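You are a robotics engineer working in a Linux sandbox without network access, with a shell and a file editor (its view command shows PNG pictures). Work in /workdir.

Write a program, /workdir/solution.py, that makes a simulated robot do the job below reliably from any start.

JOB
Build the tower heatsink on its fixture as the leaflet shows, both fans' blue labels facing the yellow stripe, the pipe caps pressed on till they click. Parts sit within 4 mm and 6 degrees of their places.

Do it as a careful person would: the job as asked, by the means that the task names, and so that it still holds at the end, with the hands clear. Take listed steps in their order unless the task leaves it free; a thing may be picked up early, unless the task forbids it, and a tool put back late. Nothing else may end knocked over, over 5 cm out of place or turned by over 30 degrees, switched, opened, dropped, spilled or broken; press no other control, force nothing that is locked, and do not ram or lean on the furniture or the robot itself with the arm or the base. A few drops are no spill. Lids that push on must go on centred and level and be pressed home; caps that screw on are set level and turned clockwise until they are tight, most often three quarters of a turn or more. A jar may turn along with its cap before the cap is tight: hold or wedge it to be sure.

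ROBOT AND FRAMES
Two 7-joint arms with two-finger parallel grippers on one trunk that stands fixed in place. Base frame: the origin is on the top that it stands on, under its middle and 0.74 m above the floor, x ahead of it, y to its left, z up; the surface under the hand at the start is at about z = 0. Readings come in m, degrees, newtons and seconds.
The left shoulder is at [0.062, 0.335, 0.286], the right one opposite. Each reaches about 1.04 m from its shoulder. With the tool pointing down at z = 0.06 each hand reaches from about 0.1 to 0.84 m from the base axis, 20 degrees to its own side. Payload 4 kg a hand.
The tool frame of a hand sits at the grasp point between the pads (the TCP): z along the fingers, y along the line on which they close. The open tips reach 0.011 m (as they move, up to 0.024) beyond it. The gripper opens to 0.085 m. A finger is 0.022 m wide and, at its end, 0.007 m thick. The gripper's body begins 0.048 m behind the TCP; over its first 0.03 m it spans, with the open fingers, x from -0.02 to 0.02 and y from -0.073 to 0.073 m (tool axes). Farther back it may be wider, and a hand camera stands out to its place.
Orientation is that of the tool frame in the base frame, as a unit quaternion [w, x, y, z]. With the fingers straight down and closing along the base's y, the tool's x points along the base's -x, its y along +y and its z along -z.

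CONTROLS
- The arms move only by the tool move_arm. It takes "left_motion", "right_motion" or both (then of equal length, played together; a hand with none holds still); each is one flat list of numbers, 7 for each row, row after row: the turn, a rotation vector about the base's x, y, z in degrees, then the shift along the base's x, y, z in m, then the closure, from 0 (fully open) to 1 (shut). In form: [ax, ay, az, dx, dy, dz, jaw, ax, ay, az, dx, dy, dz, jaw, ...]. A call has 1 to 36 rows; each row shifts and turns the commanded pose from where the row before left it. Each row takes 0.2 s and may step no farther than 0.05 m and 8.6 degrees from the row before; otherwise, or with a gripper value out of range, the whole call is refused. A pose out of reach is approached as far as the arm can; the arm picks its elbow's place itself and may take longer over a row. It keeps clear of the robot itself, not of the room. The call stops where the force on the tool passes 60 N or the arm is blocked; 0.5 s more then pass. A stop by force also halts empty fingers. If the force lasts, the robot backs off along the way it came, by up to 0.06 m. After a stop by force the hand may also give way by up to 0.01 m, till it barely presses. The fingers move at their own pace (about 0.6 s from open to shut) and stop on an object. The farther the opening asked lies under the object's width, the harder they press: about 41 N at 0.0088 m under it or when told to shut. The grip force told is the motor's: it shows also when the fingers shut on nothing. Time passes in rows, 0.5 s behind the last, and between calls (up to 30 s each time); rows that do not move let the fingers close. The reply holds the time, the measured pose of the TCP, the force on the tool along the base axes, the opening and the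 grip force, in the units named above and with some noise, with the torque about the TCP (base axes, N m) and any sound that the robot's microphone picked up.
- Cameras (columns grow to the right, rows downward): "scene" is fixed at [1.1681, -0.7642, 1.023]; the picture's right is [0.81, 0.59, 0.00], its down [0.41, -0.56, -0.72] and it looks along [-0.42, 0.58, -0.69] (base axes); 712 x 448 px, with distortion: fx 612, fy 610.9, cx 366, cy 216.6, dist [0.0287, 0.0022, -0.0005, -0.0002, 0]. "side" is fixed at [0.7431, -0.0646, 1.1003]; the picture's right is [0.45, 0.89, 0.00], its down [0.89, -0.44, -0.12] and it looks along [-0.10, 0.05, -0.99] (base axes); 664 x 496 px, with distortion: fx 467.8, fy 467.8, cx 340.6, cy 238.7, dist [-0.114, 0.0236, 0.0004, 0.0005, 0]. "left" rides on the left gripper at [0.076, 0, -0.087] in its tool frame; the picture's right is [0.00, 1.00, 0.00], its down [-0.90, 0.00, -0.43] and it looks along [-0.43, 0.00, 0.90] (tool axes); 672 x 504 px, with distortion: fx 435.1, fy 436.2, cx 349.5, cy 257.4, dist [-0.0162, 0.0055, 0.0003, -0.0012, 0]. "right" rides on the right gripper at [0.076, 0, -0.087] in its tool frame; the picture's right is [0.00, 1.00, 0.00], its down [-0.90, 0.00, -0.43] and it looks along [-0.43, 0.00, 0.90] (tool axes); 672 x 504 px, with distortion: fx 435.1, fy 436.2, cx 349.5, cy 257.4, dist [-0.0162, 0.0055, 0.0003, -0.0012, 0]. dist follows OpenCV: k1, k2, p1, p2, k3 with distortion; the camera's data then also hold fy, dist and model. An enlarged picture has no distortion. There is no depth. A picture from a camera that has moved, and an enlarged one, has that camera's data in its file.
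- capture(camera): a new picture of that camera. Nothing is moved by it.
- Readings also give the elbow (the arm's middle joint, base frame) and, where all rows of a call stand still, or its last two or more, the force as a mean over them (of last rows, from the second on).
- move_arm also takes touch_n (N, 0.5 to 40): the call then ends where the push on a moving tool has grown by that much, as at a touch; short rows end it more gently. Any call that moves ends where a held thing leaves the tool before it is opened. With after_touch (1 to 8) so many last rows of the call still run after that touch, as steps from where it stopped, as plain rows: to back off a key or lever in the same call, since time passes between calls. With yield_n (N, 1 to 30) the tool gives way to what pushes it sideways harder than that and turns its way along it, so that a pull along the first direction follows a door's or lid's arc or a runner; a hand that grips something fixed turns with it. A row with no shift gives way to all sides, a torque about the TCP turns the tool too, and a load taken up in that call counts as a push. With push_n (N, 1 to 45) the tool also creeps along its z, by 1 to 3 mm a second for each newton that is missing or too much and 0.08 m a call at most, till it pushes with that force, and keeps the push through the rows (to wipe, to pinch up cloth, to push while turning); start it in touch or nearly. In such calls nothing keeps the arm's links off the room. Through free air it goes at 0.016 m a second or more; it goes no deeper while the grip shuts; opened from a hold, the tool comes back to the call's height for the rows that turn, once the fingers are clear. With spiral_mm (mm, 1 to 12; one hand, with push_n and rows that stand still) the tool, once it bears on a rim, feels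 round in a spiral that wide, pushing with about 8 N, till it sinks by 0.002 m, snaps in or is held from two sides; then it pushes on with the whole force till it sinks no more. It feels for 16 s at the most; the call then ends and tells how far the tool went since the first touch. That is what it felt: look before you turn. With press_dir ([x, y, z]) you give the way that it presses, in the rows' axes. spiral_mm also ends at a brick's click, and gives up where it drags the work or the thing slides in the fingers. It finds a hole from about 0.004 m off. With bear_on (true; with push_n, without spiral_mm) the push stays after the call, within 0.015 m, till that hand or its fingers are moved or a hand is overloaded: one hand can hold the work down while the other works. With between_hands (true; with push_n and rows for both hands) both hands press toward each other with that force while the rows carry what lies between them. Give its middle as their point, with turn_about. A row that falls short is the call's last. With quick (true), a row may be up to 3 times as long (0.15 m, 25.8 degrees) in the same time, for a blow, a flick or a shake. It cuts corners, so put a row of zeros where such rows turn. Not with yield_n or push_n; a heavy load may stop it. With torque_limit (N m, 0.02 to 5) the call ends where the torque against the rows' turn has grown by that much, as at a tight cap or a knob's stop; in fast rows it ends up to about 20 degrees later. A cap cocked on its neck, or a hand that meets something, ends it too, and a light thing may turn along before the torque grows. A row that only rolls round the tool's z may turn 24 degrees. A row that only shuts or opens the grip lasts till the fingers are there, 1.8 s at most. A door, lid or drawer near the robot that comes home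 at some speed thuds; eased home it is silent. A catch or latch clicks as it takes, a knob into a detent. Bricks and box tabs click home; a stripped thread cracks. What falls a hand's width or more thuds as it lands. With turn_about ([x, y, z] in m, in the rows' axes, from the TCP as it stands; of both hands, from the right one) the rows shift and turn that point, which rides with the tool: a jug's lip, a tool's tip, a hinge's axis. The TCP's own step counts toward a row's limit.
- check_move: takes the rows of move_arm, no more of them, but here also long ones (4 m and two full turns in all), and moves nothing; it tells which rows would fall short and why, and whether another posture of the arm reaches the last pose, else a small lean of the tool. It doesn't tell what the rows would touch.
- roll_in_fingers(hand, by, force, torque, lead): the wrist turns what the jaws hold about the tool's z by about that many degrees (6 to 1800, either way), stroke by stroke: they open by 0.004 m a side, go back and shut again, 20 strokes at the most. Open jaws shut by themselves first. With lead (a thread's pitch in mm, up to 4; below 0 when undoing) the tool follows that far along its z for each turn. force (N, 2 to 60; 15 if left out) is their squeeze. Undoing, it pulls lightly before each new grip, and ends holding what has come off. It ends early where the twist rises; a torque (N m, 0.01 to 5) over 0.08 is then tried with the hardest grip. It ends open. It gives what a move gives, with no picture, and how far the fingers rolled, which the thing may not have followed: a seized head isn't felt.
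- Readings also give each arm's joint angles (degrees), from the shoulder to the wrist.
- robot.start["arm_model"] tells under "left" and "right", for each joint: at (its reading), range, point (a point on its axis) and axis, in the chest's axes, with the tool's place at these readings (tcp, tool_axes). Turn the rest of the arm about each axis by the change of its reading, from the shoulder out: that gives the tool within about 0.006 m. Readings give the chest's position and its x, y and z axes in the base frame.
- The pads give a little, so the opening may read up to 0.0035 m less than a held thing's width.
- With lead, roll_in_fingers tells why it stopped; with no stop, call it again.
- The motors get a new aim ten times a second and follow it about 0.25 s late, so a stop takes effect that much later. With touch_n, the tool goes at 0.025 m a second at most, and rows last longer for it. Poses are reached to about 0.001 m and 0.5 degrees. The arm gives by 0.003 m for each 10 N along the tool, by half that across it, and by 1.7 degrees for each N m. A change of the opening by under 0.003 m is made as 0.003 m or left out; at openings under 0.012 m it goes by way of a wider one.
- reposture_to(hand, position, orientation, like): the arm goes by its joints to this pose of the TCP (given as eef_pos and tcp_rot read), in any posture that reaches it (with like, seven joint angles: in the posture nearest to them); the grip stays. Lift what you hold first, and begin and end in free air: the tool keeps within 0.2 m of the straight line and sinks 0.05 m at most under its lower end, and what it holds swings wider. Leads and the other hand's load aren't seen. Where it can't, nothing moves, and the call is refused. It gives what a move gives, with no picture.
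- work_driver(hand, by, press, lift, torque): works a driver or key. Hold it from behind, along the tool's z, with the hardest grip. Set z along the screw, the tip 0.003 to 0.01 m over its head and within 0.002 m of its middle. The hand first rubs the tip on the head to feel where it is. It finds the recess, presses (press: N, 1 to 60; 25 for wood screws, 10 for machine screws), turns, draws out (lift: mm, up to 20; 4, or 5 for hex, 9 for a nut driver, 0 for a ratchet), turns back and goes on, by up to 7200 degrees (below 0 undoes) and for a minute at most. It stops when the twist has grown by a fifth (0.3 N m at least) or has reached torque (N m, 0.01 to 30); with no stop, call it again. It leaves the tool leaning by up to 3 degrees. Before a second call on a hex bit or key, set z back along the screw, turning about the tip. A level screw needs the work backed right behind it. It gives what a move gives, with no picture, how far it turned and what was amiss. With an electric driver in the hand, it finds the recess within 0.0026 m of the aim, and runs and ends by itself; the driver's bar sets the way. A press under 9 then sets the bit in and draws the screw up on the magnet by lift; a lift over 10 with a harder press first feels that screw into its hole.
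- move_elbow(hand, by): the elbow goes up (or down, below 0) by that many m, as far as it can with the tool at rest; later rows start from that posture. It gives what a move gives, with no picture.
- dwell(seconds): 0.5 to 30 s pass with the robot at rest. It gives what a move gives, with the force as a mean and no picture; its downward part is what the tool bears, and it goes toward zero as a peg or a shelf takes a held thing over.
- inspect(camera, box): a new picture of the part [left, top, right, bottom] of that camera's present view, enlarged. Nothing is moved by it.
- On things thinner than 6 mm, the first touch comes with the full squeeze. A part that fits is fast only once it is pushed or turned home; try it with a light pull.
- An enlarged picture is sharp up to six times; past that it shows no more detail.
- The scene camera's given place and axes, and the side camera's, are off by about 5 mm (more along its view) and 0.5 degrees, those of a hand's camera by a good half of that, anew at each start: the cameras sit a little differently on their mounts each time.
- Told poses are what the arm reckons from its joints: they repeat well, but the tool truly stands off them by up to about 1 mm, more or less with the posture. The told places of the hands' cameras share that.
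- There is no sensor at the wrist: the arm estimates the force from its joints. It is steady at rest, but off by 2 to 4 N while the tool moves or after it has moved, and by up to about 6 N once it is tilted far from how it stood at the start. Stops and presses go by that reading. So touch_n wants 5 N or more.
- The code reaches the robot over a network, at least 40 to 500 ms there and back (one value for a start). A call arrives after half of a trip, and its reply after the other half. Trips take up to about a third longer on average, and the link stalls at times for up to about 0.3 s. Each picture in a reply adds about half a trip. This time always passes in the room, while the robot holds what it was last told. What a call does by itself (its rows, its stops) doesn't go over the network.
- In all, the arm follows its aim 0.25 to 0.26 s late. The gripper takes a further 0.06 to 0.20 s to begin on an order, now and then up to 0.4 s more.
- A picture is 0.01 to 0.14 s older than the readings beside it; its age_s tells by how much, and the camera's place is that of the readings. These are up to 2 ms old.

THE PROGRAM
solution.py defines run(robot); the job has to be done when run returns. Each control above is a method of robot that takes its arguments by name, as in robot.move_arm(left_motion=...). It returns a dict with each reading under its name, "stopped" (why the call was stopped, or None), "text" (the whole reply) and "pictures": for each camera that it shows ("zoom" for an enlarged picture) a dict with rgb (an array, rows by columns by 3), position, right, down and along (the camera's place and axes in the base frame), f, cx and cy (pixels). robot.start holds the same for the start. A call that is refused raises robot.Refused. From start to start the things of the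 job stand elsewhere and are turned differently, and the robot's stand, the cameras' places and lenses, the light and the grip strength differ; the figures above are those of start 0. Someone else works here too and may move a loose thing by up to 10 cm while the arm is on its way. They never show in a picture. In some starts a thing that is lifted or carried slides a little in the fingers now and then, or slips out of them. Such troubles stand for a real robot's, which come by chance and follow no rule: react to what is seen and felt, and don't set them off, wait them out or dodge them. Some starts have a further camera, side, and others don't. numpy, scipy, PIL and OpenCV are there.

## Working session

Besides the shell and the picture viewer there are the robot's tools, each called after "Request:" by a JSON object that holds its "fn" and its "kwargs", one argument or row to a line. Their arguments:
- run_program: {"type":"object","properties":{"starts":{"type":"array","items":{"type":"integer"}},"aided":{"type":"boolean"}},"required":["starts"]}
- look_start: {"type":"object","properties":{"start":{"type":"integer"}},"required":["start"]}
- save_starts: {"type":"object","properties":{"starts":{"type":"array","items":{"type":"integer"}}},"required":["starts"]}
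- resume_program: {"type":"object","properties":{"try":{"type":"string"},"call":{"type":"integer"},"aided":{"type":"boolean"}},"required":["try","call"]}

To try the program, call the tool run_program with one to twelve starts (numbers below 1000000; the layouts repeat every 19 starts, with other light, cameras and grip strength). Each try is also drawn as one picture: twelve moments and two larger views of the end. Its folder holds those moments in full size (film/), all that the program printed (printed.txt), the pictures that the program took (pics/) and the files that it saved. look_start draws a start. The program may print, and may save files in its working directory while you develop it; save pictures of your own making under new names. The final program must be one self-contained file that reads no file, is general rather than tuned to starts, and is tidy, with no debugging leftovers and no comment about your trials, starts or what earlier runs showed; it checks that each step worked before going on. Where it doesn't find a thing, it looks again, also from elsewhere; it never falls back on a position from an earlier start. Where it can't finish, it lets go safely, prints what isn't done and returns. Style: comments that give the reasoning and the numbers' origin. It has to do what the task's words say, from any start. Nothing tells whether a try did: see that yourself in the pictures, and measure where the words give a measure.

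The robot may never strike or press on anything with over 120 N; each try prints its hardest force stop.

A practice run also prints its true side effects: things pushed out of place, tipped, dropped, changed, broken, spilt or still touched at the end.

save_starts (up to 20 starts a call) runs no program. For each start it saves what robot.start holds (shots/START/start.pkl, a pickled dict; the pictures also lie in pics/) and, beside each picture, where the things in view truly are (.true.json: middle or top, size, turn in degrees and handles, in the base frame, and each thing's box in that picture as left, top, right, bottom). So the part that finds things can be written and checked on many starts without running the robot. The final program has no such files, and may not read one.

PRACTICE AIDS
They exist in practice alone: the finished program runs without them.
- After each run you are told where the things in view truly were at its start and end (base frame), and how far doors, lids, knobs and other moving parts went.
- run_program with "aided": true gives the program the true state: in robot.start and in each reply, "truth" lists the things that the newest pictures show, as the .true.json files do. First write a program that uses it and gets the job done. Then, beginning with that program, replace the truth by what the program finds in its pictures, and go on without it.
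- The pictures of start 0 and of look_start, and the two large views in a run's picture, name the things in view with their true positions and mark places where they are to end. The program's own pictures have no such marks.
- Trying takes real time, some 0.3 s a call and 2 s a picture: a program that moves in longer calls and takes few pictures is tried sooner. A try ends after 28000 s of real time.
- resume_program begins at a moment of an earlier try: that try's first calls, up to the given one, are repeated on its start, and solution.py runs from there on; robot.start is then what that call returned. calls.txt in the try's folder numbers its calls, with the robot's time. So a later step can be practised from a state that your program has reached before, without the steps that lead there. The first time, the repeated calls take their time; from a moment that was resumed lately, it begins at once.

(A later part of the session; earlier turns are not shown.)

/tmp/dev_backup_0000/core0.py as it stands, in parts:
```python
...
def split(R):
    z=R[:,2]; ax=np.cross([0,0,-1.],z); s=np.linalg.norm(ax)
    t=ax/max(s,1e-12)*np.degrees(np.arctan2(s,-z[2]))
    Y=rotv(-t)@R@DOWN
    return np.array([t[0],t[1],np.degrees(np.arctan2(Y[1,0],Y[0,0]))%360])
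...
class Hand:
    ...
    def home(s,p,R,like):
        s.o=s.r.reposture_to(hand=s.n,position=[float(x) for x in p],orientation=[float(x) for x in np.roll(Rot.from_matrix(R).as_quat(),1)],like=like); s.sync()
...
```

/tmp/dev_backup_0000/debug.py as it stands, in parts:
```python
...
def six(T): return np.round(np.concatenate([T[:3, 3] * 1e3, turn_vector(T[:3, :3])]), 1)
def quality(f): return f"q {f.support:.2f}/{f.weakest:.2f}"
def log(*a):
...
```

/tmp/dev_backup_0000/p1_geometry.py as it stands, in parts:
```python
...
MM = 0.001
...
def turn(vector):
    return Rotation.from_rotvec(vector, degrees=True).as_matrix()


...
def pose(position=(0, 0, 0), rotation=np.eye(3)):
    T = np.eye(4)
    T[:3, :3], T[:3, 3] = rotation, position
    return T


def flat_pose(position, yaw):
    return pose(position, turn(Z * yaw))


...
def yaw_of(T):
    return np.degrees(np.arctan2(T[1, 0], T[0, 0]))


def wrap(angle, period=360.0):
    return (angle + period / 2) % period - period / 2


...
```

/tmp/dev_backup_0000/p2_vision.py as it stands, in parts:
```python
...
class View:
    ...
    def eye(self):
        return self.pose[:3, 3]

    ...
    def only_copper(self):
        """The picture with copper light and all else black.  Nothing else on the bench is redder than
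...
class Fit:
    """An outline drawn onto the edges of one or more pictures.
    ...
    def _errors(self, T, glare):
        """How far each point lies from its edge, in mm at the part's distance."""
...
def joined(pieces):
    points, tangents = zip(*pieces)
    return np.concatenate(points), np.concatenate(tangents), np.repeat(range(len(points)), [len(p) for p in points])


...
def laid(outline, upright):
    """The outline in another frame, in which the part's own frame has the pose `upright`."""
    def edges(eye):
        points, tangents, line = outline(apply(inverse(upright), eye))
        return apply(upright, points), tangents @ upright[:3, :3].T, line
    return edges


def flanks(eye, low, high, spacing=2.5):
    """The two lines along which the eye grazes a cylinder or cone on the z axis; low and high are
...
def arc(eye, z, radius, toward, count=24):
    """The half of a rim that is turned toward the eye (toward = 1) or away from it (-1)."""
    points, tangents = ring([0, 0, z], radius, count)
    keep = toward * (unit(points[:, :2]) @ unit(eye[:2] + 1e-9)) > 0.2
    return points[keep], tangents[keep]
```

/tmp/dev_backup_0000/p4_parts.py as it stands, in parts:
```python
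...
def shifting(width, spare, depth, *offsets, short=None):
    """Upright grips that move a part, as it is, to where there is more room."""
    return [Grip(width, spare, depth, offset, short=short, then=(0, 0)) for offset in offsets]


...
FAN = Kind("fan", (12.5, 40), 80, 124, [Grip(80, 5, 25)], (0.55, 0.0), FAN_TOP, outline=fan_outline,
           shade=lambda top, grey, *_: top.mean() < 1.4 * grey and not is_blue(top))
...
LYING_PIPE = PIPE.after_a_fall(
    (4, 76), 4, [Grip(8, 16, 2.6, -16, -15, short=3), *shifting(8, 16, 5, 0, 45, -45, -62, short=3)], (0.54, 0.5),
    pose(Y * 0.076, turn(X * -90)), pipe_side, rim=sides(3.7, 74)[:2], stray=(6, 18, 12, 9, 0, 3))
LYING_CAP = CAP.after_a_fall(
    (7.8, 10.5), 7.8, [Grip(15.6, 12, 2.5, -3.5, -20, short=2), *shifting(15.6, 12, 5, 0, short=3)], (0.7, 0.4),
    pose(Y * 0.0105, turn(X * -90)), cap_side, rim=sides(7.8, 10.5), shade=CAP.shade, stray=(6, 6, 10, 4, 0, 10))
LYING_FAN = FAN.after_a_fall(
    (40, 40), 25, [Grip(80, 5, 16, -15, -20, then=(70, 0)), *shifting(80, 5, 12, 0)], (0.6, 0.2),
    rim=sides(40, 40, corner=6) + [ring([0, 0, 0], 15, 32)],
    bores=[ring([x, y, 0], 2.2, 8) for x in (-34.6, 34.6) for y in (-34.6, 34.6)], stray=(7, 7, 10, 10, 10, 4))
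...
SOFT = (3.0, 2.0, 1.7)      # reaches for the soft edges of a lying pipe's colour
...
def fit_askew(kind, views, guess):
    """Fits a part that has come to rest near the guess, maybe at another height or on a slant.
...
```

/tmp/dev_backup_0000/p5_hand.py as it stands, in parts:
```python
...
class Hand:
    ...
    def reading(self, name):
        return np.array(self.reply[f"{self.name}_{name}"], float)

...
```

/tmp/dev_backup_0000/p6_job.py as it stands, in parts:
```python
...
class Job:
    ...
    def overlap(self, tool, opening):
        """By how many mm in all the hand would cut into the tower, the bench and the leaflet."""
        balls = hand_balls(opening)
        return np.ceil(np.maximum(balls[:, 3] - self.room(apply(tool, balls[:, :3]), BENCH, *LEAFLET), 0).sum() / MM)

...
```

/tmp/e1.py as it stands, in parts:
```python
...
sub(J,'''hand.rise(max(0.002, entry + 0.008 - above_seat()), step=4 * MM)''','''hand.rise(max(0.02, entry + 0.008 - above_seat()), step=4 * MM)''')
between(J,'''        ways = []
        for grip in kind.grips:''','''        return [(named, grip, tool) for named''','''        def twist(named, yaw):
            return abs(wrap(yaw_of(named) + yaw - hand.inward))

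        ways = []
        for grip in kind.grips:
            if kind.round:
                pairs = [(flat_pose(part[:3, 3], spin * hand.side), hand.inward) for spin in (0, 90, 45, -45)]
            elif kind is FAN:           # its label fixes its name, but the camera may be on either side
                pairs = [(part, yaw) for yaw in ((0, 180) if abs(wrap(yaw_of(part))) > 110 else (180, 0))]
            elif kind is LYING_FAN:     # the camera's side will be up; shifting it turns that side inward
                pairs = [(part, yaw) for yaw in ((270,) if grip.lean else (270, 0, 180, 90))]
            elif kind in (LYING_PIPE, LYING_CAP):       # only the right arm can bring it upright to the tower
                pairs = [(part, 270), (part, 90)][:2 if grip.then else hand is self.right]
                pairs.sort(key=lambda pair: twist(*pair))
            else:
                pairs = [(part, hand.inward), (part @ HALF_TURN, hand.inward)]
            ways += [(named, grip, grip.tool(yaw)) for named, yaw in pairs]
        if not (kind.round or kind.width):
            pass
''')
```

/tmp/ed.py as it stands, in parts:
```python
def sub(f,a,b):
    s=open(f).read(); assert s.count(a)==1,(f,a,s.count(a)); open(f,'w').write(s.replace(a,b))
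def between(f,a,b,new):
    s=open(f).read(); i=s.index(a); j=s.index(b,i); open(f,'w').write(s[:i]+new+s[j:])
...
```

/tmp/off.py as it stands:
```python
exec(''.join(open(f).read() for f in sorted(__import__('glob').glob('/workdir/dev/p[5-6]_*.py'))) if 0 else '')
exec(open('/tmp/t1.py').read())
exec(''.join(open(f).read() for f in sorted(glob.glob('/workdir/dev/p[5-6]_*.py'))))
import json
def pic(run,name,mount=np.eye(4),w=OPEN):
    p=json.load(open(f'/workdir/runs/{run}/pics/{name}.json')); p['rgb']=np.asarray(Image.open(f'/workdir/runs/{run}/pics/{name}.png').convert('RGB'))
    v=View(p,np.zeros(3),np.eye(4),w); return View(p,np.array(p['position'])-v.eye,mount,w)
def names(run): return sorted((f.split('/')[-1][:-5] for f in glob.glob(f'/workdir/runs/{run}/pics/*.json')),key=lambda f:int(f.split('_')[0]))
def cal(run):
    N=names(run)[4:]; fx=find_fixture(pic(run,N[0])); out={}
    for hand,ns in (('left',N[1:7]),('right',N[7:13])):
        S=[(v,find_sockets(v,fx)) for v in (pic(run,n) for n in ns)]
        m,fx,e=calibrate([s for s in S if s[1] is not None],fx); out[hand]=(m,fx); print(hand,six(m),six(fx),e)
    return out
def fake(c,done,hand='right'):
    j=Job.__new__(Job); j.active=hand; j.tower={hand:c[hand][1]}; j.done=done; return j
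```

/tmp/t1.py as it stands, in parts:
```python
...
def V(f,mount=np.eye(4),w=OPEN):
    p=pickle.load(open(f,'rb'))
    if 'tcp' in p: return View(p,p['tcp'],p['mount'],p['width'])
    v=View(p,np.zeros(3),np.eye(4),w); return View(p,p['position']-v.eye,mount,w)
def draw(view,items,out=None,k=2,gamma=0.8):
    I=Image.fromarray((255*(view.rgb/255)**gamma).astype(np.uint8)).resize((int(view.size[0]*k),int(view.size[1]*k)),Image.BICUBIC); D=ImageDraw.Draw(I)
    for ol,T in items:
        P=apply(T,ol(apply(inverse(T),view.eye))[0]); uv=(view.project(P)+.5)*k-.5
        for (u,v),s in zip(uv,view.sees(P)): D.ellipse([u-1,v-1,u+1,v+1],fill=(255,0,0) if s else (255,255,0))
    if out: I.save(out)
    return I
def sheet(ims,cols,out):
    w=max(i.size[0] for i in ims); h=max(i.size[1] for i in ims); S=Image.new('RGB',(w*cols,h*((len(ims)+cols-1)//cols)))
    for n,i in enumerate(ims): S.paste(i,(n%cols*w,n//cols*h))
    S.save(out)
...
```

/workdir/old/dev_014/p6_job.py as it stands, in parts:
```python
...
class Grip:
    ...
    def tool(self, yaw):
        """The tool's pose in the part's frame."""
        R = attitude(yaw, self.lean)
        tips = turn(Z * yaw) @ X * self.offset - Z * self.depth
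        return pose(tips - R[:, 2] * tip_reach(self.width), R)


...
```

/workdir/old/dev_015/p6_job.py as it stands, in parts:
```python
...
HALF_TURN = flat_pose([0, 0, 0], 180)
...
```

```bash
cd /workdir && python3 - <<'EOF'
s=open('/tmp/e1.py').read()
i=s.index("between(J,'''        ways = []")
s=s[:i]+'''between(J,\'\'\'        ways = []
        for grip in kind.grips:\'\'\',\'\'\'    def take_as_seen\'\'\',\'\'\'        if kind.round:
            names = [flat_pose(part[:3, 3], spin * hand.side) for spin in (0, 90, 45, -45)]
            ways = [(named, grip, hand.inward) for grip in kind.grips for named in names]
        elif kind is FAN:           # its label fixes its name, but the camera may be on either side
            ways = [(part, kind.grips[0], yaw) for yaw in ((0, 180) if abs(yaw_of(part)) > 110 else (180, 0))]
        elif kind is LYING_FAN:     # the camera's side will be up; shifting it turns that side inward
            ways = [(part, grip, yaw) for grip in kind.grips for yaw in ((270,) if grip.lean else (270, 0, 180, 90))]
        elif kind in (LYING_PIPE, LYING_CAP):       # only the right arm can bring it upright to the tower
            either = sorted((270, 90), key=lambda yaw: abs(wrap(yaw_of(part) + yaw - hand.inward)))
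            proper = [270] if hand is self.right else []
            ways = [(part, grip, yaw) for grip in kind.grips for yaw in (either if grip.then else proper)]
        else:                       # both ends are alike, and the one toward the hand's own side is easier to reach
            names = sorted((part, part @ HALF_TURN), key=lambda named: abs(yaw_of(named)))
            ways = [(named, grip, hand.inward) for named in names for grip in kind.grips]
        ways = [(named, grip, grip.tool(yaw)) for named, grip, yaw in ways]
        return [(named, grip, tool) for named, grip, tool in ways if not self.overlap(named @ tool, grip.opening)]

\'\'\')
sub(J,\'\'\'            across = (seen[1, 3] - self.tower[home][1, 3]) * other.side
            hand = other if across > 0.1 else home
\'\'\',\'\'\'            across = (seen[1, 3] - self.tower[home][1, 3]) * other.side
            far = np.linalg.norm(seen[:2, 3] - home.shoulder) > 0.62 and seen[1, 3] * other.side > 0
            hand = other if across > 0.1 or far else home
\'\'\')
sub(H,\'\'\'        self.mount = np.eye(4)
\'\'\',\'\'\'        self.shoulder = np.array([0.062, 0.335 * self.side])
        self.mount = np.eye(4)
\'\'\')
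sub(H,\'\'\'        shoulder = self.reading("joint angles")[:3]
        if not self.load and (abs(shoulder[0]) > 90 or shoulder[1] < -15 or abs(shoulder[2]) > 100):
\'\'\',\'\'\'        joints = self.reading("joint angles")
        if not self.load and (abs(joints[0]) > 90 or joints[1] < -15 or abs(joints[2]) > 100):
\'\'\')
sub(P,"*shifting(8, 16, 5, 0, 45, -45, -62, short=3)], (0.54, 0.5),","*shifting(8, 8, 5, 0, 45, -45, -73, short=3)], (0.54, 0.28),")
'''
open('/tmp/e1.py','w').write(s)
EOF
python3 /tmp/e1.py && sed -n 188,215p dev/p6_job.py; grep -v "      mv" runs/060_start102/log.txt | cut -c1-170 | sed -n 1,140p
```

```text
        return None

    # -------------------------------------------------------------- taking

    def holds(self, kind, hand, part):
        """Ways to take a part for which there is room, best first: its pose (named as the way
        needs it), a grip, and the tool's pose in the part's frame."""
        if kind.round:
            names = [flat_pose(part[:3, 3], spin * hand.side) for spin in (0, 90, 45, -45)]
            ways = [(named, grip, hand.inward) for grip in kind.grips for named in names]
        elif kind is FAN:           # its label fixes its name, but the camera may be on either side
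            ways = [(part, kind.grips[0], yaw) for yaw in ((0, 180) if abs(yaw_of(part)) > 110 else (180, 0))]
        elif kind is LYING_FAN:     # the camera's side will be up; shifting it turns that side inward
            ways = [(part, grip, yaw) for grip in kind.grips for yaw in ((270,) if grip.lean else (270, 0, 180, 90))]
        elif kind in (LYING_PIPE, LYING_CAP):       # only the right arm can bring it upright to the tower
            either = sorted((270, 90), key=lambda yaw: abs(wrap(yaw_of(part) + yaw - hand.inward)))
            proper = [270] if hand is self.right else []
            ways = [(part, grip, yaw) for grip in kind.grips for yaw in (either if grip.then else proper)]
        else:                       # both ends are alike, and the one toward the hand's own side is easier to reach
            names = sorted((part, part @ HALF_TURN), key=lambda named: abs(yaw_of(named)))
            ways = [(named, grip, hand.inward) for named in names for grip in kind.grips]
        ways = [(named, grip, grip.tool(yaw)) for named, grip, yaw in ways]
        return [(named, grip, tool) for named, grip, tool in ways if not self.overlap(named @ tool, grip.opening)]

    def take_as_seen(self, kind, hand, seen):
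        """The short way, for a part that stands level on its mat; tells whether the hand now holds it."""
        ways = self.holds(kind, hand, seen)
        if not ways or np.linalg.norm(seen[:2, 3] - self.tower[hand][:2, 3]) < 0.15:
cal left 6 [ 0.8  0.8  3.1 -0.1  0.2  0. ] [548.6   0.1  18.7   0.    0.   -0. ] 0.141
cal right 6 [ 3.5  2.3 -1.8  0.  -0.2  0. ] [550.4  -0.1  18.2   0.    0.   -0.1] 0.115
---- base block [0, 0, 0] 108.1
survey base block [19. 42.] [ 636.  -194.7   29.8    0.     0.    -0.2] q 1.00/1.00
survey base block [19. 42.] [ 561.2 -219.4   29.9   -0.     0.     0.8] q 0.64/0.07
survey base block [19. 42.] [ 560.4 -197.5   29.7   -0.     0.    -0.1] q 0.63/0.00
survey base block [19. 42.] [ 636.1 -216.6   29.5   -0.     0.    -0.3] q 0.63/0.00
close base block [ 635.3 -195.1   30.1   -0.     0.    -0.1] q 1.00/1.00 #15
close base block [ 635.5 -194.9   30.3   -0.     0.    -0.1] q 1.00/1.00 #16
held base block [-0.4  0.2  0.1 -0.  -0.1  0.4] q 0.99/1.00 #17
entry False 1.1 [-0.7  0.1 -1.6]
seat True 0.2 [-0.9  1.1 -1.9] [ 0.2  0.   0.2 -0.1  0.1 -0.4]
seated base block [ 0.1 -0.4  0.1 -0.  -0.  -0.3] q 1.00/1.00 #18
---- heat pipe [0, 33, 0] 157.9
survey heat pipe [4. 4.] [ 570.3 -369.7  158.     0.     0.     0. ] q 1.00/1.00
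survey heat pipe [4. 4.] [ 570.3 -329.8  158.     0.     0.     0. ] q 1.00/1.00
survey heat pipe [4. 4.] [ 570.2 -290.1  158.     0.     0.     0. ] q 1.00/1.00
survey heat pipe [4. 4.] [ 570.4 -410.1  158.     0.     0.     0. ] q 0.58/0.00
close heat pipe [ 570.4 -370.1  158.     0.     0.     0. ] q 0.98/1.00 #20
close heat pipe [ 570.4 -369.8  158.     0.     0.     0. ] q 0.98/1.00 #21
DROP heat pipe 0.69 from [ 570.4 -369.8  158. ] at [538.   32.3 263.6]  thud
TROUBLE dropped on purpose [538.   32.3 263.6 127.2 126.9   0.5]
seated heat pipe [-4.   1.7  0.   0.   0.   0. ] q 0.11/0.12 #22
seated heat pipe [3.1 3.5 0.  0.  0.  0. ] q 0.09/0.00 #23
seated heat pipe [-0.1 -1.3  0.   0.   0.   0. ] q 0.11/0.06 #24
survey heat pipe [4. 4.] [666.3  40.1 158.    0.    0.    0. ] q 0.64/0.56
survey heat pipe [4. 4.] [642.3  36.6 158.    0.    0.    0. ] q 0.59/0.47
survey heat pipe [4. 4.] [549.9  31.5 158.    0.    0.    0. ] q 0.39/0.00
askew heat pipe False [666.3  40.1 158.    0.    0.    0. ] 3 [644.6  35.1 154.    0.    0.    0. ] q 0.10/0.04 #28
survey heat pipe [4. 4.] [601.2  30.7 170.    0.    0.    0. ] q 0.46/0.12
survey heat pipe [4. 4.] [549.9  31.7 170.    0.    0.    0. ] q 0.41/0.00
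sift heat pipe [4. 4.] [642.3  36.6 158.    0.    0.    0. ] [660.9  39.2 169.8   0.    0.    0. ] q 0.49/0.41 #29
sift heat pipe [4. 4.] [549.9  31.5 158.    0.    0.    0. ] [550.7  32.6 121.7   0.    0.    0. ] q 0.55/0.50 #30
sift heat pipe [ 4. 76.] [655.   40.9  10.    0.    0.   94.5] [690.1  43.4 -21.8 -22.5  20.4 -83.6] q 0.85/1.00 #31
sift heat pipe [ 4. 76.] [651.2  40.4  22.    0.    0.   94.5] [658.3  41.   13.3  -7.9   7.2 -85.5] q 0.79/0.72 #32
sift heat pipe [4. 4.] [549.9  31.7 170.    0.    0.    0. ] [550.5  32.6 135.6   0.    0.    0. ] q 0.54/0.69 #33
sift heat pipe [4. 4.] [601.2  30.7 170.    0.    0.    0. ] [586.   35.  124.4   0.    0.    0. ] q 0.58/0.50 #34
askew heat pipe True [655.   40.9  10.    0.    0.   94.5] 3 [659.6  40.4  14.9  -8.5   7.9 -85.3] q 0.72/0.57 #37
not reached [ 652.1   -6.4  231.4  140.  -108.3   -0.4] [685.1  42.4  31.1 174.5   6.8 -39.5]
not reached [649.1  -3.6 236.7 148.8 -96.8  -1.4] [663.1  40.7  33.6 178.7   6.9 -16.4]
not reached [ 646.6    5.9  233.  -174.1  -19.1    7.2] [ 663.1   40.7   33.6    6.6 -169.4    0.6]
not reached [ 636.8   11.2  239.4 -174.9  -16.2    8.1] [619.   37.3  41.8 178.7   6.9 -16.4]
not reached [ 637.4   11.2  244.4 -171.4  -35.8    6.7] [ 707.2   44.1   25.4    6.6 -169.4    0.6]
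not reached [641.9 -55.6 264.3 179.6   5.6 -10.6] [707.2  44.1  25.4 178.7   6.9 -16.4]
not reached [ 630.1  -26.4  259.2 -148.4  -94.     9. ] [ 619.    37.3   41.8    6.6 -169.4    0.6]
not reached [ 630.1  -25.3  265.2 -150.7  -90.3    8.3] [723.9  45.4  22.3 178.7   6.9 -16.4]
not reached [ 612.     7.4  248.1  -69.  -157.7    4.3] [ 602.3   36.    44.9    6.6 -169.4    0.6]
askew heat pipe True [651.2  40.4  22.    0.    0.   94.5] 3 [659.2  40.3  14.4  -7.8   7.6 -85.3] q 0.69/0.56 #40
not reached [ 650.1   -6.6  233.3  138.4 -110.    -0.4] [684.5  42.2  30.9 174.9   6.9 -38.6]
not reached [647.9  -2.9 238.2 147.2 -99.   -1.1] [662.5  40.5  33.1 179.    7.  -15.5]
not reached [ 646.8    6.6  231.8 -175.5  -16.     6.7] [ 662.5   40.5   33.1    6.6 -170.     0.3]
not reached [ 638.7   11.3  236.3 -176.1  -13.8    7.6] [618.3  37.1  40.9 179.    7.  -15.5]
not reached [ 639.3   11.4  243.7 -172.5  -34.     6.2] [ 706.6   44.    25.4    6.6 -170.     0.3]
not reached [641.1 -54.  265.3 179.6   5.4 -10.6] [706.6  44.   25.4 179.    7.  -15.5]
not reached [ 628.4  -20.   255.  -138.9 -106.8    8.4] [ 618.3   37.1   40.9    6.6 -170.     0.3]
not reached [ 628.9  -19.4  262.1 -141.9 -103.1    7.6] [723.3  45.3  22.5 179.    7.  -15.5]
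not reached [ 602.7   34.5  237.3    6.5 -171.7   -1.6] [ 601.6   35.7   43.8    6.6 -170.     0.3]
askew heat pipe False [549.9  31.7 170.    0.    0.    0. ] 3 [565.3  21.3 167.6   0.    0.    0. ] q 0.22/0.08 #43
askew heat pipe False [601.2  30.7 170.    0.    0.    0. ] 3 [609.3  28.1 187.8   0.    0.    0. ] q 0.36/0.28 #46
survey heat pipe [4. 4.] [ 570.3 -329.7  158.     0.     0.     0. ] q 1.00/1.00
survey heat pipe [4. 4.] [ 570.2 -290.1  158.     0.     0.     0. ] q 1.00/1.00
survey heat pipe [4. 4.] [ 570.3 -409.8  158.     0.     0.     0. ] q 0.84/0.82
close heat pipe [ 570.9 -329.9  158.     0.     0.     0. ] q 0.96/0.89 #48
close heat pipe [ 570.2 -329.6  158.     0.     0.     0. ] q 0.99/1.00 #49
held heat pipe [-0.  -0.1 -0.3  0.4 -0.3  0. ] q 1.00/1.00 #50
entry False 8.2 [-1.6 -0.1  0.2]
seat True 0.1 [-1.  -0.5  0.9] [ 0.2  0.6  0.1 -0.2  0.1 -0.1]
seated heat pipe [0.  0.5 0.  0.  0.  0. ] q 0.98/1.00 #51
---- heat pipe [0, 11, 0] 540.7
close heat pipe [ 570.5 -290.1  158.     0.     0.     0. ] q 0.98/1.00 #52
close heat pipe [ 570.5 -289.6  158.     0.     0.     0. ] q 0.97/1.00 #53
DROP heat pipe 0.85 from [ 570.5 -289.6  158. ] at [526.6   9.3 190.2] 
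TROUBLE dropped on purpose [526.6   9.3 190.2 127.6 126.7   0.4]
seated heat pipe [ 2.4 -0.3  0.   0.   0.   0. ] q 0.28/0.06 #54
seated heat pipe [ 2.8 -2.3  0.   0.   0.   0. ] q 0.07/0.00 #55
seated heat pipe [-3.1 -2.3  0.   0.   0.   0. ] q 0.11/0.06 #56
survey heat pipe [4. 4.] [647.   32.6 158.    0.    0.    0. ] q 0.60/0.56
survey heat pipe [4. 4.] [519.6 107.8 158.    0.    0.    0. ] q 0.40/0.29
survey heat pipe [4. 4.] [608.8  27.2 158.    0.    0.    0. ] q 0.35/0.36
survey heat pipe [4. 4.] [548.4  10.1 158.    0.    0.    0. ] q 0.25/0.00
survey heat pipe [4. 4.] [633.8  37.3 170.    0.    0.    0. ] q 0.54/0.47
survey heat pipe [4. 4.] [517.1  90.5 170.    0.    0.    0. ] q 0.53/0.31
survey heat pipe [4. 4.] [607.9  28.9 170.    0.    0.    0. ] q 0.42/0.36
survey heat pipe [4. 4.] [547.6   9.7 170.    0.    0.    0. ] q 0.28/0.00
sift heat pipe [4. 4.] [647.   32.6 158.    0.    0.    0. ] [665.6  33.8 149.4   0.    0.    0. ] q 0.38/0.29 #58
sift heat pipe [4. 4.] [519.6 107.8 158.    0.    0.    0. ] [518.  118.  136.8   0.    0.    0. ] q 0.51/0.47 #59
sift heat pipe [ 4. 76.] [518.5  90.   10.    0.    0.    3. ] [517.8  88.   -2.4  20.4   0.4   2.3] q 0.91/1.00 #60
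sift heat pipe [ 4. 76.] [659.6  41.7  10.    0.    0.   94.5] [694.8  46.4 -32.  -20.8  19.3 -83.2] q 0.85/1.00 #61
sift heat pipe [ 4. 76.] [518.6  93.5  22.    0.    0.    3. ] [517.7  89.5  -6.7  16.5   0.5   2.4] q 0.92/1.00 #62
sift heat pipe [ 4. 76.] [651.8  40.1  22.    0.    0.   94.5] [660.8  41.7   3.7  -5.4   5.1 -85.5] q 0.87/0.90 #63
sift heat pipe [4. 4.] [517.1  90.5 170.    0.    0.    0. ] [524.5  88.1 139.9   0.    0.    0. ] q 0.27/0.19 #64
sift heat pipe [4. 4.] [633.8  37.3 170.    0.    0.    0. ] [658.7  32.6 164.5   0.    0.    0. ] q 0.37/0.22 #65
askew heat pipe True [518.6  93.5  22.    0.    0.    3. ] 3 [518.3  88.4  19.8  -7.9  -0.1   2.9] q 0.83/0.87 #68
not reached [511.  102.7 227.5 128.7  99.2 -15.5] [517.1 113.2  37.1 111.5 117.4 -22.6]
close heat pipe [518.   88.4  19.8  -7.9  -0.2   2.7] q 0.97/0.98 #69
TROUBLE the heat pipe had to be set down for a better grip [ 404.5    0.3   64.6 -127.7 -126.6   -0.2]
survey heat pipe [4. 4.] [405.7  -6.5 158.    0.    0.    0. ] q 0.49/0.62
survey heat pipe [4. 4.] [405.9  45.8 158.    0.    0.    0. ] q 0.49/0.47
survey heat pipe [4. 4.] [405.2 -47.9 158.    0.    0.    0. ] q 0.38/0.35
survey heat pipe [4. 4.] [584.5  26.6 170.    0.    0.    0. ] q 0.63/0.85
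sift heat pipe [4. 4.] [405.7  -6.5 158.    0.    0.    0. ] [407.8 -18.1 129.4   0.    0.    0. ] q 0.44/0.25 #71
sift heat pipe [4. 4.] [405.9  45.8 158.    0.    0.    0. ] [405.4  51.7 130.9   0.    0.    0. ] q 0.53/0.57 #72
sift heat pipe [4. 4.] [405.2 -47.9 158.    0.    0.    0. ] [402.4 -54.9 115.6   0.    0.    0. ] q 0.42/0.41 #73
sift heat pipe [ 4. 76.] [404.5   1.3  10.    0.    0.    0. ] [404.3  -0.3  -5.8   7.3   0.   -0.8] q 0.93/0.91 #74
sift heat pipe [ 4. 76.] [577.   39.   10.    0.    0.   91.5] [608.9  36.8  29.1  11.9 -11.  -87.5] q 0.70/0.65 #75
sift heat pipe [ 4. 76.] [575.4  38.   22.    0.    0.   91.5] [620.4  37.   42.1 -11.7 -11.9  93.1] q 0.60/0.67 #76
sift heat pipe [4. 4.] [584.5  26.6 170.    0.    0.    0. ] [565.8  36.4 144.5   0.    0.    0. ] q 0.66/0.41 #77
askew heat pipe True [404.5   1.3  10.    0.    0.    0. ] 3 [404.   -0.1   1.5   0.8  -0.1  -0.8] q 0.67/0.49 #80
askew heat pipe True [577.   39.   10.    0.    0.   91.5] 3 [494.5  30.1  23.2   1.2   1.2  91.6] q 0.49/0.29 #83
askew heat pipe True [575.4  38.   22.    0.    0.   91.5] 3 [659.7  40.4  16.7  -5.5   4.9 -85.5] q 0.76/0.73 #86
not reached [613.2   6.5 234.4 154.6 -80.6  -9.1] [684.1  42.3  34.5 175.7   6.7 -33.7]
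not reached [623.7  14.2 251.4 167.8 -60.3  -6.8] [661.9  40.6  35.5 179.1   6.9 -10.5]
not reached [ 630.5   19.5  244.9 -160.8  -73.7    5.1] [ 661.9   40.6   35.5    6.7 -173.2    0.6]
not reached [ 614.9   28.2  250.3 -179.6   -7.4    7.6] [617.3  37.2  40.8 179.1   6.9 -10.5]
not reached [ 621.7   26.5  247.9 -174.3  -37.6    6.4] [ 706.4   44.1   30.3    6.7 -173.2    0.6]
not reached [ 621.8   27.   250.  -174.5  -36.7    6.1] [706.4  44.1  30.3 179.1   6.9 -10.5]
not reached [ 621.5   26.4  252.3 -174.5  -36.7    6.1] [723.3  45.4  28.3 179.1   6.9 -10.5]
askew heat pipe False [584.5  26.6 170.    0.    0.    0. ] 3 [579.6  22.7 158.8   0.    0.    0. ] q 0.38/0.20 #89
survey heat pipe [4. 4.] [ 570.5 -409.8  158.     0.     0.     0. ] q 0.80/0.82
close heat pipe [ 570.5 -410.   158.     0.     0.     0. ] q 0.98/1.00 #91
close heat pipe [ 570.5 -409.7  158.     0.     0.     0. ] q 0.98/1.00 #92
held heat pipe [-0.  -0.   0.1  0.3 -0.3 -0. ] q 0.97/1.00 #93
entry False 6.9 [0.2 0.4 0.4]
seat True 0.0 [-0.8 -0.2  1.1] [-0.   0.2  0.  -0.1 -0.  -0.1]
seated heat pipe [0.3 0.7 0.  0.  0.  0. ] q 1.00/1.00 #94
---- heat pipe [0, -11, 0] 921.7
sift heat pipe [ 4. 76.] [657.4  46.3  10.    0.    0.   87. ] [663.3  62.1 -11.7  -0.5   0.5 -92.8] q 0.72/0.88 #96
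sift heat pipe [ 4. 76.] [653.   36.8  22.    0.    0.   87. ] [662.2  56.8  -4.9  -2.6   2.7 -90.7] q 0.68/0.78 #97
askew heat pipe True [657.4  46.3  10.    0.    0.   87. ] 3 [659.5  40.5  14.6  -8.1   8.1 -85.3] q 0.74/0.62 #100
not reached [ 649.4   -2.5  233.5  145.7 -101.9   -2.7] [685.   42.4  30.8 174.9   6.9 -39.5]
not reached [647.6  -0.8 238.4 151.2 -94.3  -3. ] [663.   40.7  33.3 179.1   7.  -16.4]
not reached [ 645.1    7.9  231.3 -173.5  -18.7    7.9] [ 663.    40.7   33.3    6.6 -169.4    0. ]
not reached [ 637.9   11.9  237.2 -174.4  -16.7    8.4] [618.9  37.2  41.5 179.1   7.  -16.4]
not reached [ 638.7   11.8  243.6 -171.2  -35.5    6.7] [ 707.1   44.1   25.1    6.6 -169.4    0. ]
not reached [ 639.    11.2  249.7 -171.4  -33.4    5.9] [707.1  44.1  25.1 179.1   7.  -16.4]
not reached [ 638.4   10.9  255.8 -171.5  -32.7    5.6] [723.8  45.4  22.1 179.1   7.  -16.4]
askew heat pipe True [653.   36.8  22.    0.    0.   87. ] 3 [659.7  40.5  14.7  -7.8   9.  -85.3] q 0.83/0.77 #103
not reached [ 602.6  -92.3  288.1 -177.6   -4.3   21.8] [ 685.3   42.1   30.8 -175.1   -6.9   40.2]
not reached [ 608.   -76.1  297.4 -176.8   -4.4   18.1] [ 663.3   40.4   33.4 -178.3   -6.8   16.9]
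not reached [ 613.9  -56.4  290.3 -165.5  -54.1   14.2] [ 663.3   40.4   33.4    6.5 -169.1   -1.1]
```

```bash
cd /workdir && ls runs/060_start102 | grep -E "0(78|79|80)"; cat > /tmp/q1.py <<'EOF'
exec(open('/tmp/off.py').read())
vs=[V(f'/workdir/runs/060_start102/v{n:03d}.pkl') for n in (78,79,80)]
g=pose(np.array([404.5,1.3,10])*MM)
fit=fit_askew(LYING_PIPE,vs,g); print(six(fit.pose),quality(fit))
ims=[]
for v in vs:
    ims.append(draw(v,[],k=1)); 
for v in vs:
    c=v.only_copper(); f=Fit([c],LYING_PIPE.outline,fit.pose,[0.7,0.7,0,0,0,0],reaches=SOFT[-2:])
    hit=f.clear&(np.abs(f._errors(f.pose,f.glare))<f.limit); print([round(hit[f.line==n].mean(),2) for n in sorted(set(f.line))],quality(f))
    c.rgb=c.rgb*2.5
    ims.append(draw(c,[(LYING_PIPE.outline,f.pose)],k=1))
sheet(ims,3,'/tmp/a.png')
EOF
which python3; python3 /tmp/q1.py
```

```text
o080_askew.jpg
v078.pkl
v079.pkl
v080.pkl
/bin/python3
[404.   -0.1   1.5   0.8   0.   -0.8] 0.67/0.49
[np.float64(1.0), np.float64(0.72), np.float64(1.0), np.float64(0.71)] 0.86/0.72
[np.float64(0.91), np.float64(1.0), np.float64(0.0), np.float64(0.0)] 0.48/0.00
[np.float64(0.96), np.float64(0.76), np.float64(1.0), np.float64(0.0)] 0.68/0.76
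```

View /tmp/a.png

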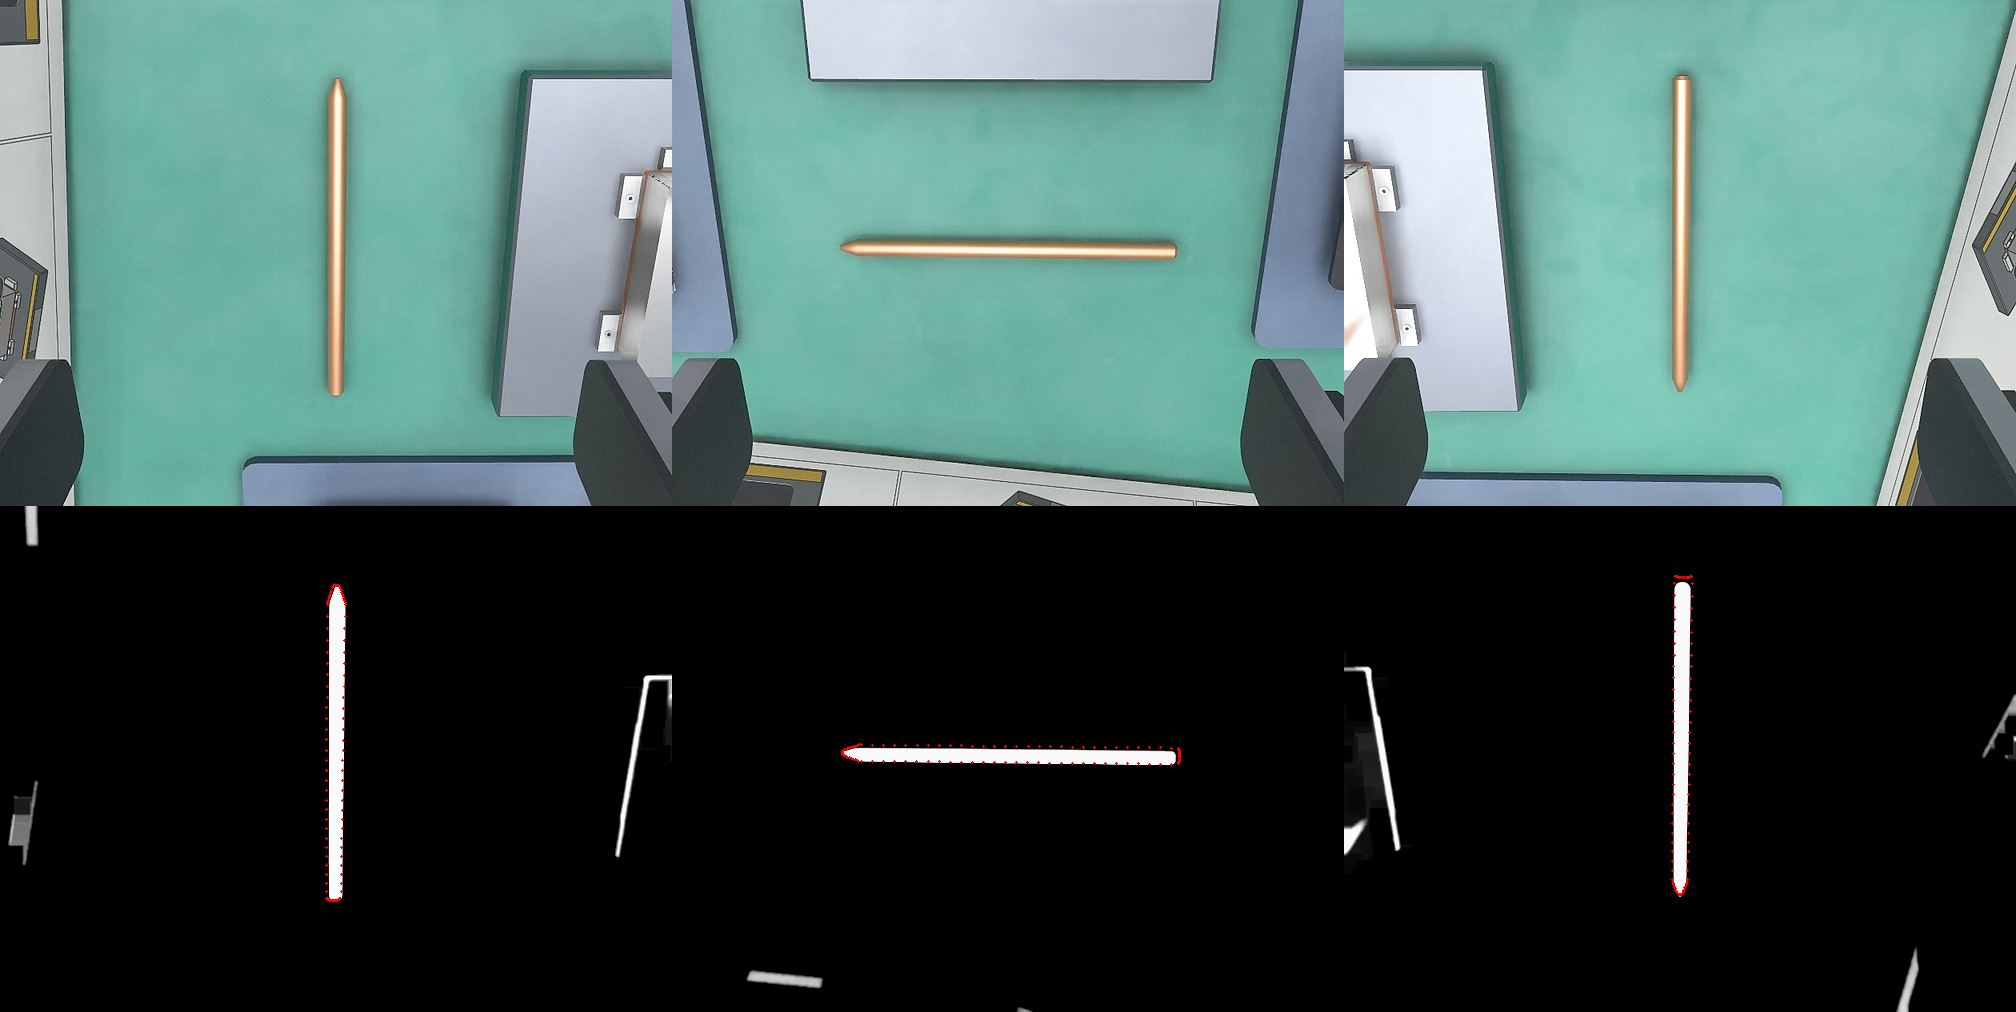

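```bash
cd /workdir && cat > /tmp/q2.py <<'EOF'
exec(open('/tmp/off.py').read())
import re
cases=[]
for d in sorted(glob.glob('/workdir/runs/05[0-9]_*')+glob.glob('/workdir/runs/060_*')):
    if not os.path.exists(d+'/log.txt'): continue
    for l in open(d+'/log.txt'):
        m=re.match(r'askew heat pipe True \[(.*?)\] (\d) \[(.*?)\] q (\S+)/(\S+) #(\d+)',l)
        if m: cases.append((d,np.array(m[3].split(),float),int(m[2]),int(m[6]),float(m[4]),float(m[5])))
print(len(cases))
def side(r,e):
    def f(eye):
        tip = joined(flanks(eye, (-7, r), (-0.3, 1.4), 0.8) + [arc(eye, 0.2, 1, 1, 12)])[:2]
        return joined([tip, *flanks(eye, (-149, r), (-8, r), 5), arc(eye, e, r-0.2, 1, 40)])
    return laid(f,LYING_PIPE.upright)
out=[]
for d,p,n,k,s,w in cases[::2][:45]:
    try: vs=[V(f'{d}/v{i:03d}.pkl').only_copper() for i in range(k-n+1,k+1)]
    except Exception as e: continue
    T=pose(p[:3]*MM,turn(p[3:])); row=[]
    for r,e in ((3.7,-152),(3.45,-151.3),(3.3,-150.8)):
        ol=side(r,e); fit=Fit(vs,ol,T,np.minimum(LYING_PIPE.stray,5),T,SOFT)
        al=[Fit([v],ol,fit.pose,[0.7,0.7,0,0,0,0],reaches=SOFT[-2:]) for v in vs]
        row+=list(np.mean([(o.support,o.weakest) for o in al],0))+[fit.pose[2,3]*1000]
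    out.append(row); print(d[-12:],k,p[:3],s,w,np.round(row,2),flush=True)
print(np.mean(out,0))
EOF
timeout 570 python3 /tmp/q2.py
```

```text
67
060_start101 30 [504.2 107.   15.5] 0.86 0.95 [ 0.86  0.95 15.52  0.91  0.99 15.73  0.93  0.98 15.97]
060_start101 54 [451.9 -52.6  21.8] 0.9 0.95 [ 0.9   0.95 21.75  0.8   0.84 22.36  0.76  0.73 22.59]
060_start101 81 [485.3 -94.2   4.4] 0.77 0.85 [0.76 0.85 4.44 0.85 0.92 4.62 0.9  0.93 4.61]
060_start101 121 [485.5 -94.1   4.8] 0.73 0.81 [0.73 0.81 4.8  0.87 0.94 4.78 0.9  0.93 4.78]
060_start101 146 [485.7 -94.    4.6] 0.71 0.87 [0.71 0.87 4.65 0.87 0.94 4.83 0.9  0.93 4.97]
060_start101 173 [485.5 -94.1   4.2] 0.74 0.81 [0.74 0.81 4.2  0.87 0.9  4.42 0.9  0.9  4.46]
060_start101 200 [488.5 -20.2 -23.2] 0.27 0.07 [  0.26   0.07 -23.5    0.26   0.07 -21.18   0.26   0.08 -18.41]
060_start101 218 [485.7 -94.1   4.5] 0.72 0.83 [0.72 0.83 4.45 0.86 0.94 4.61 0.92 0.93 4.7 ]
060_start101 246 [485.6 -94.1   4.6] 0.72 0.9 [0.72 0.9  4.59 0.86 0.94 4.7  0.92 0.92 4.82]
060_start102 37 [659.6  40.4  14.9] 0.72 0.57 [ 0.72  0.57 14.92  0.86  0.85 15.96  0.89  0.88 16.36]
060_start102 68 [518.3  88.4  19.8] 0.83 0.87 [ 0.83  0.87 19.79  0.85  0.89 20.44  0.76  0.78 21.43]
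060_start102 83 [494.5  30.1  23.2] 0.49 0.29 [ 0.48  0.29 23.79  0.48  0.3  24.12  0.46  0.29 24.84]
060_start102 100 [659.5  40.5  14.6] 0.74 0.62 [ 0.73  0.62 14.62  0.89  0.91 15.68  0.91  0.93 16.12]
060_start102 112 [404.5   1.4   1.9] 0.63 0.52 [0.63 0.52 1.92 0.73 0.73 3.3  0.75 0.71 3.89]
060_start102 127 [634.4  50.6  23.2] 0.76 0.71 [ 0.76  0.71 23.23  0.77  0.76 23.54  0.75  0.68 23.81]
060_start102 142 [658.5  39.   13.6] 0.7 0.61 [ 0.7   0.61 13.61  0.69  0.64 14.23  0.71  0.68 15.98]
060_start102 180 [635.2  51.1  23.3] 0.76 0.72 [ 0.75  0.7  23.31  0.77  0.72 23.93  0.78  0.79 24.29]
060_start102 186 [637.2 137.1  11.4] 0.19 0.03 [ 0.18  0.03 11.25  0.21  0.03 11.62  0.22  0.02 11.44]
060_start102 197 [634.6  50.7  23.7] 0.72 0.64 [ 0.72  0.64 23.69  0.74  0.66 23.93  0.76  0.69 24.17]
060_start102 210 [657.8  38.9  14.8] 0.64 0.6 [ 0.65  0.61 15.02  0.75  0.72 16.18  0.74  0.69 16.69]
060_start102 216 [570.4   4.3   6. ] 0.36 0.17 [0.35 0.16 6.01 0.35 0.17 5.79 0.34 0.18 5.94]
060_start103 83 [ 599.4 -122.6    1.7] 0.77 0.82 [0.77 0.79 1.71 0.89 0.95 2.8  0.97 0.98 2.79]
060_start104 29 [289.   20.9   2.4] 0.89 0.93 [0.89 0.93 2.42 0.92 0.96 3.06 0.91 1.   4.38]
060_start104 50 [349.9 -23.9   2.1] 0.75 0.74 [0.75 0.74 2.1  0.95 1.   2.65 0.96 1.   3.31]
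060_start104 108 [481.9 -31.4  46.6] 0.82 0.71 [ 0.82  0.71 46.66  0.68  0.61 46.61  0.62  0.46 46.66]
060_start105 44 [467.2  92.2  19.7] 0.84 0.91 [ 0.84  0.91 19.71  0.82  0.86 20.13  0.82  0.81 20.77]
060_start105 73 [446.9  65.2  21.8] 0.86 0.91 [ 0.86  0.91 21.76  0.83  0.88 22.22  0.7   0.61 22.86]
060_start106 30 [452.6 -47.4  20.9] 0.95 0.97 [ 0.95  0.97 20.94  0.99  0.99 21.51  0.94  1.   22.33]
060_start106 58 [351.8   2.8   1.5] 0.58 0.32 [0.57 0.31 1.48 0.73 0.75 2.32 0.73 0.79 3.65]
060_start106 98 [352.    3.    1.1] 0.55 0.42 [0.55 0.42 1.14 0.81 0.78 2.06 0.94 0.99 2.52]
060_start106 109 [352.   3.   1.] 0.55 0.28 [0.55 0.28 0.86 0.71 0.68 2.43 0.78 0.82 2.77]
060_start106 132 [351.9   3.1   1.4] 0.59 0.48 [0.59 0.48 1.4  0.8  0.73 2.31 0.85 0.94 3.8 ]
060_start106 147 [441.8  57.8  21. ] 0.95 0.98 [ 0.95  0.98 20.99  0.99  0.98 21.42  0.93  0.98 22.01]
060_start107 90 [410.5 -69.8  13.3] 0.8 0.75 [ 0.79  0.73 13.33  0.96  0.94 14.12  0.99  0.99 14.7 ]
[ 0.7   0.66 11.37  0.77  0.76 11.98  0.78  0.76 12.53]
```

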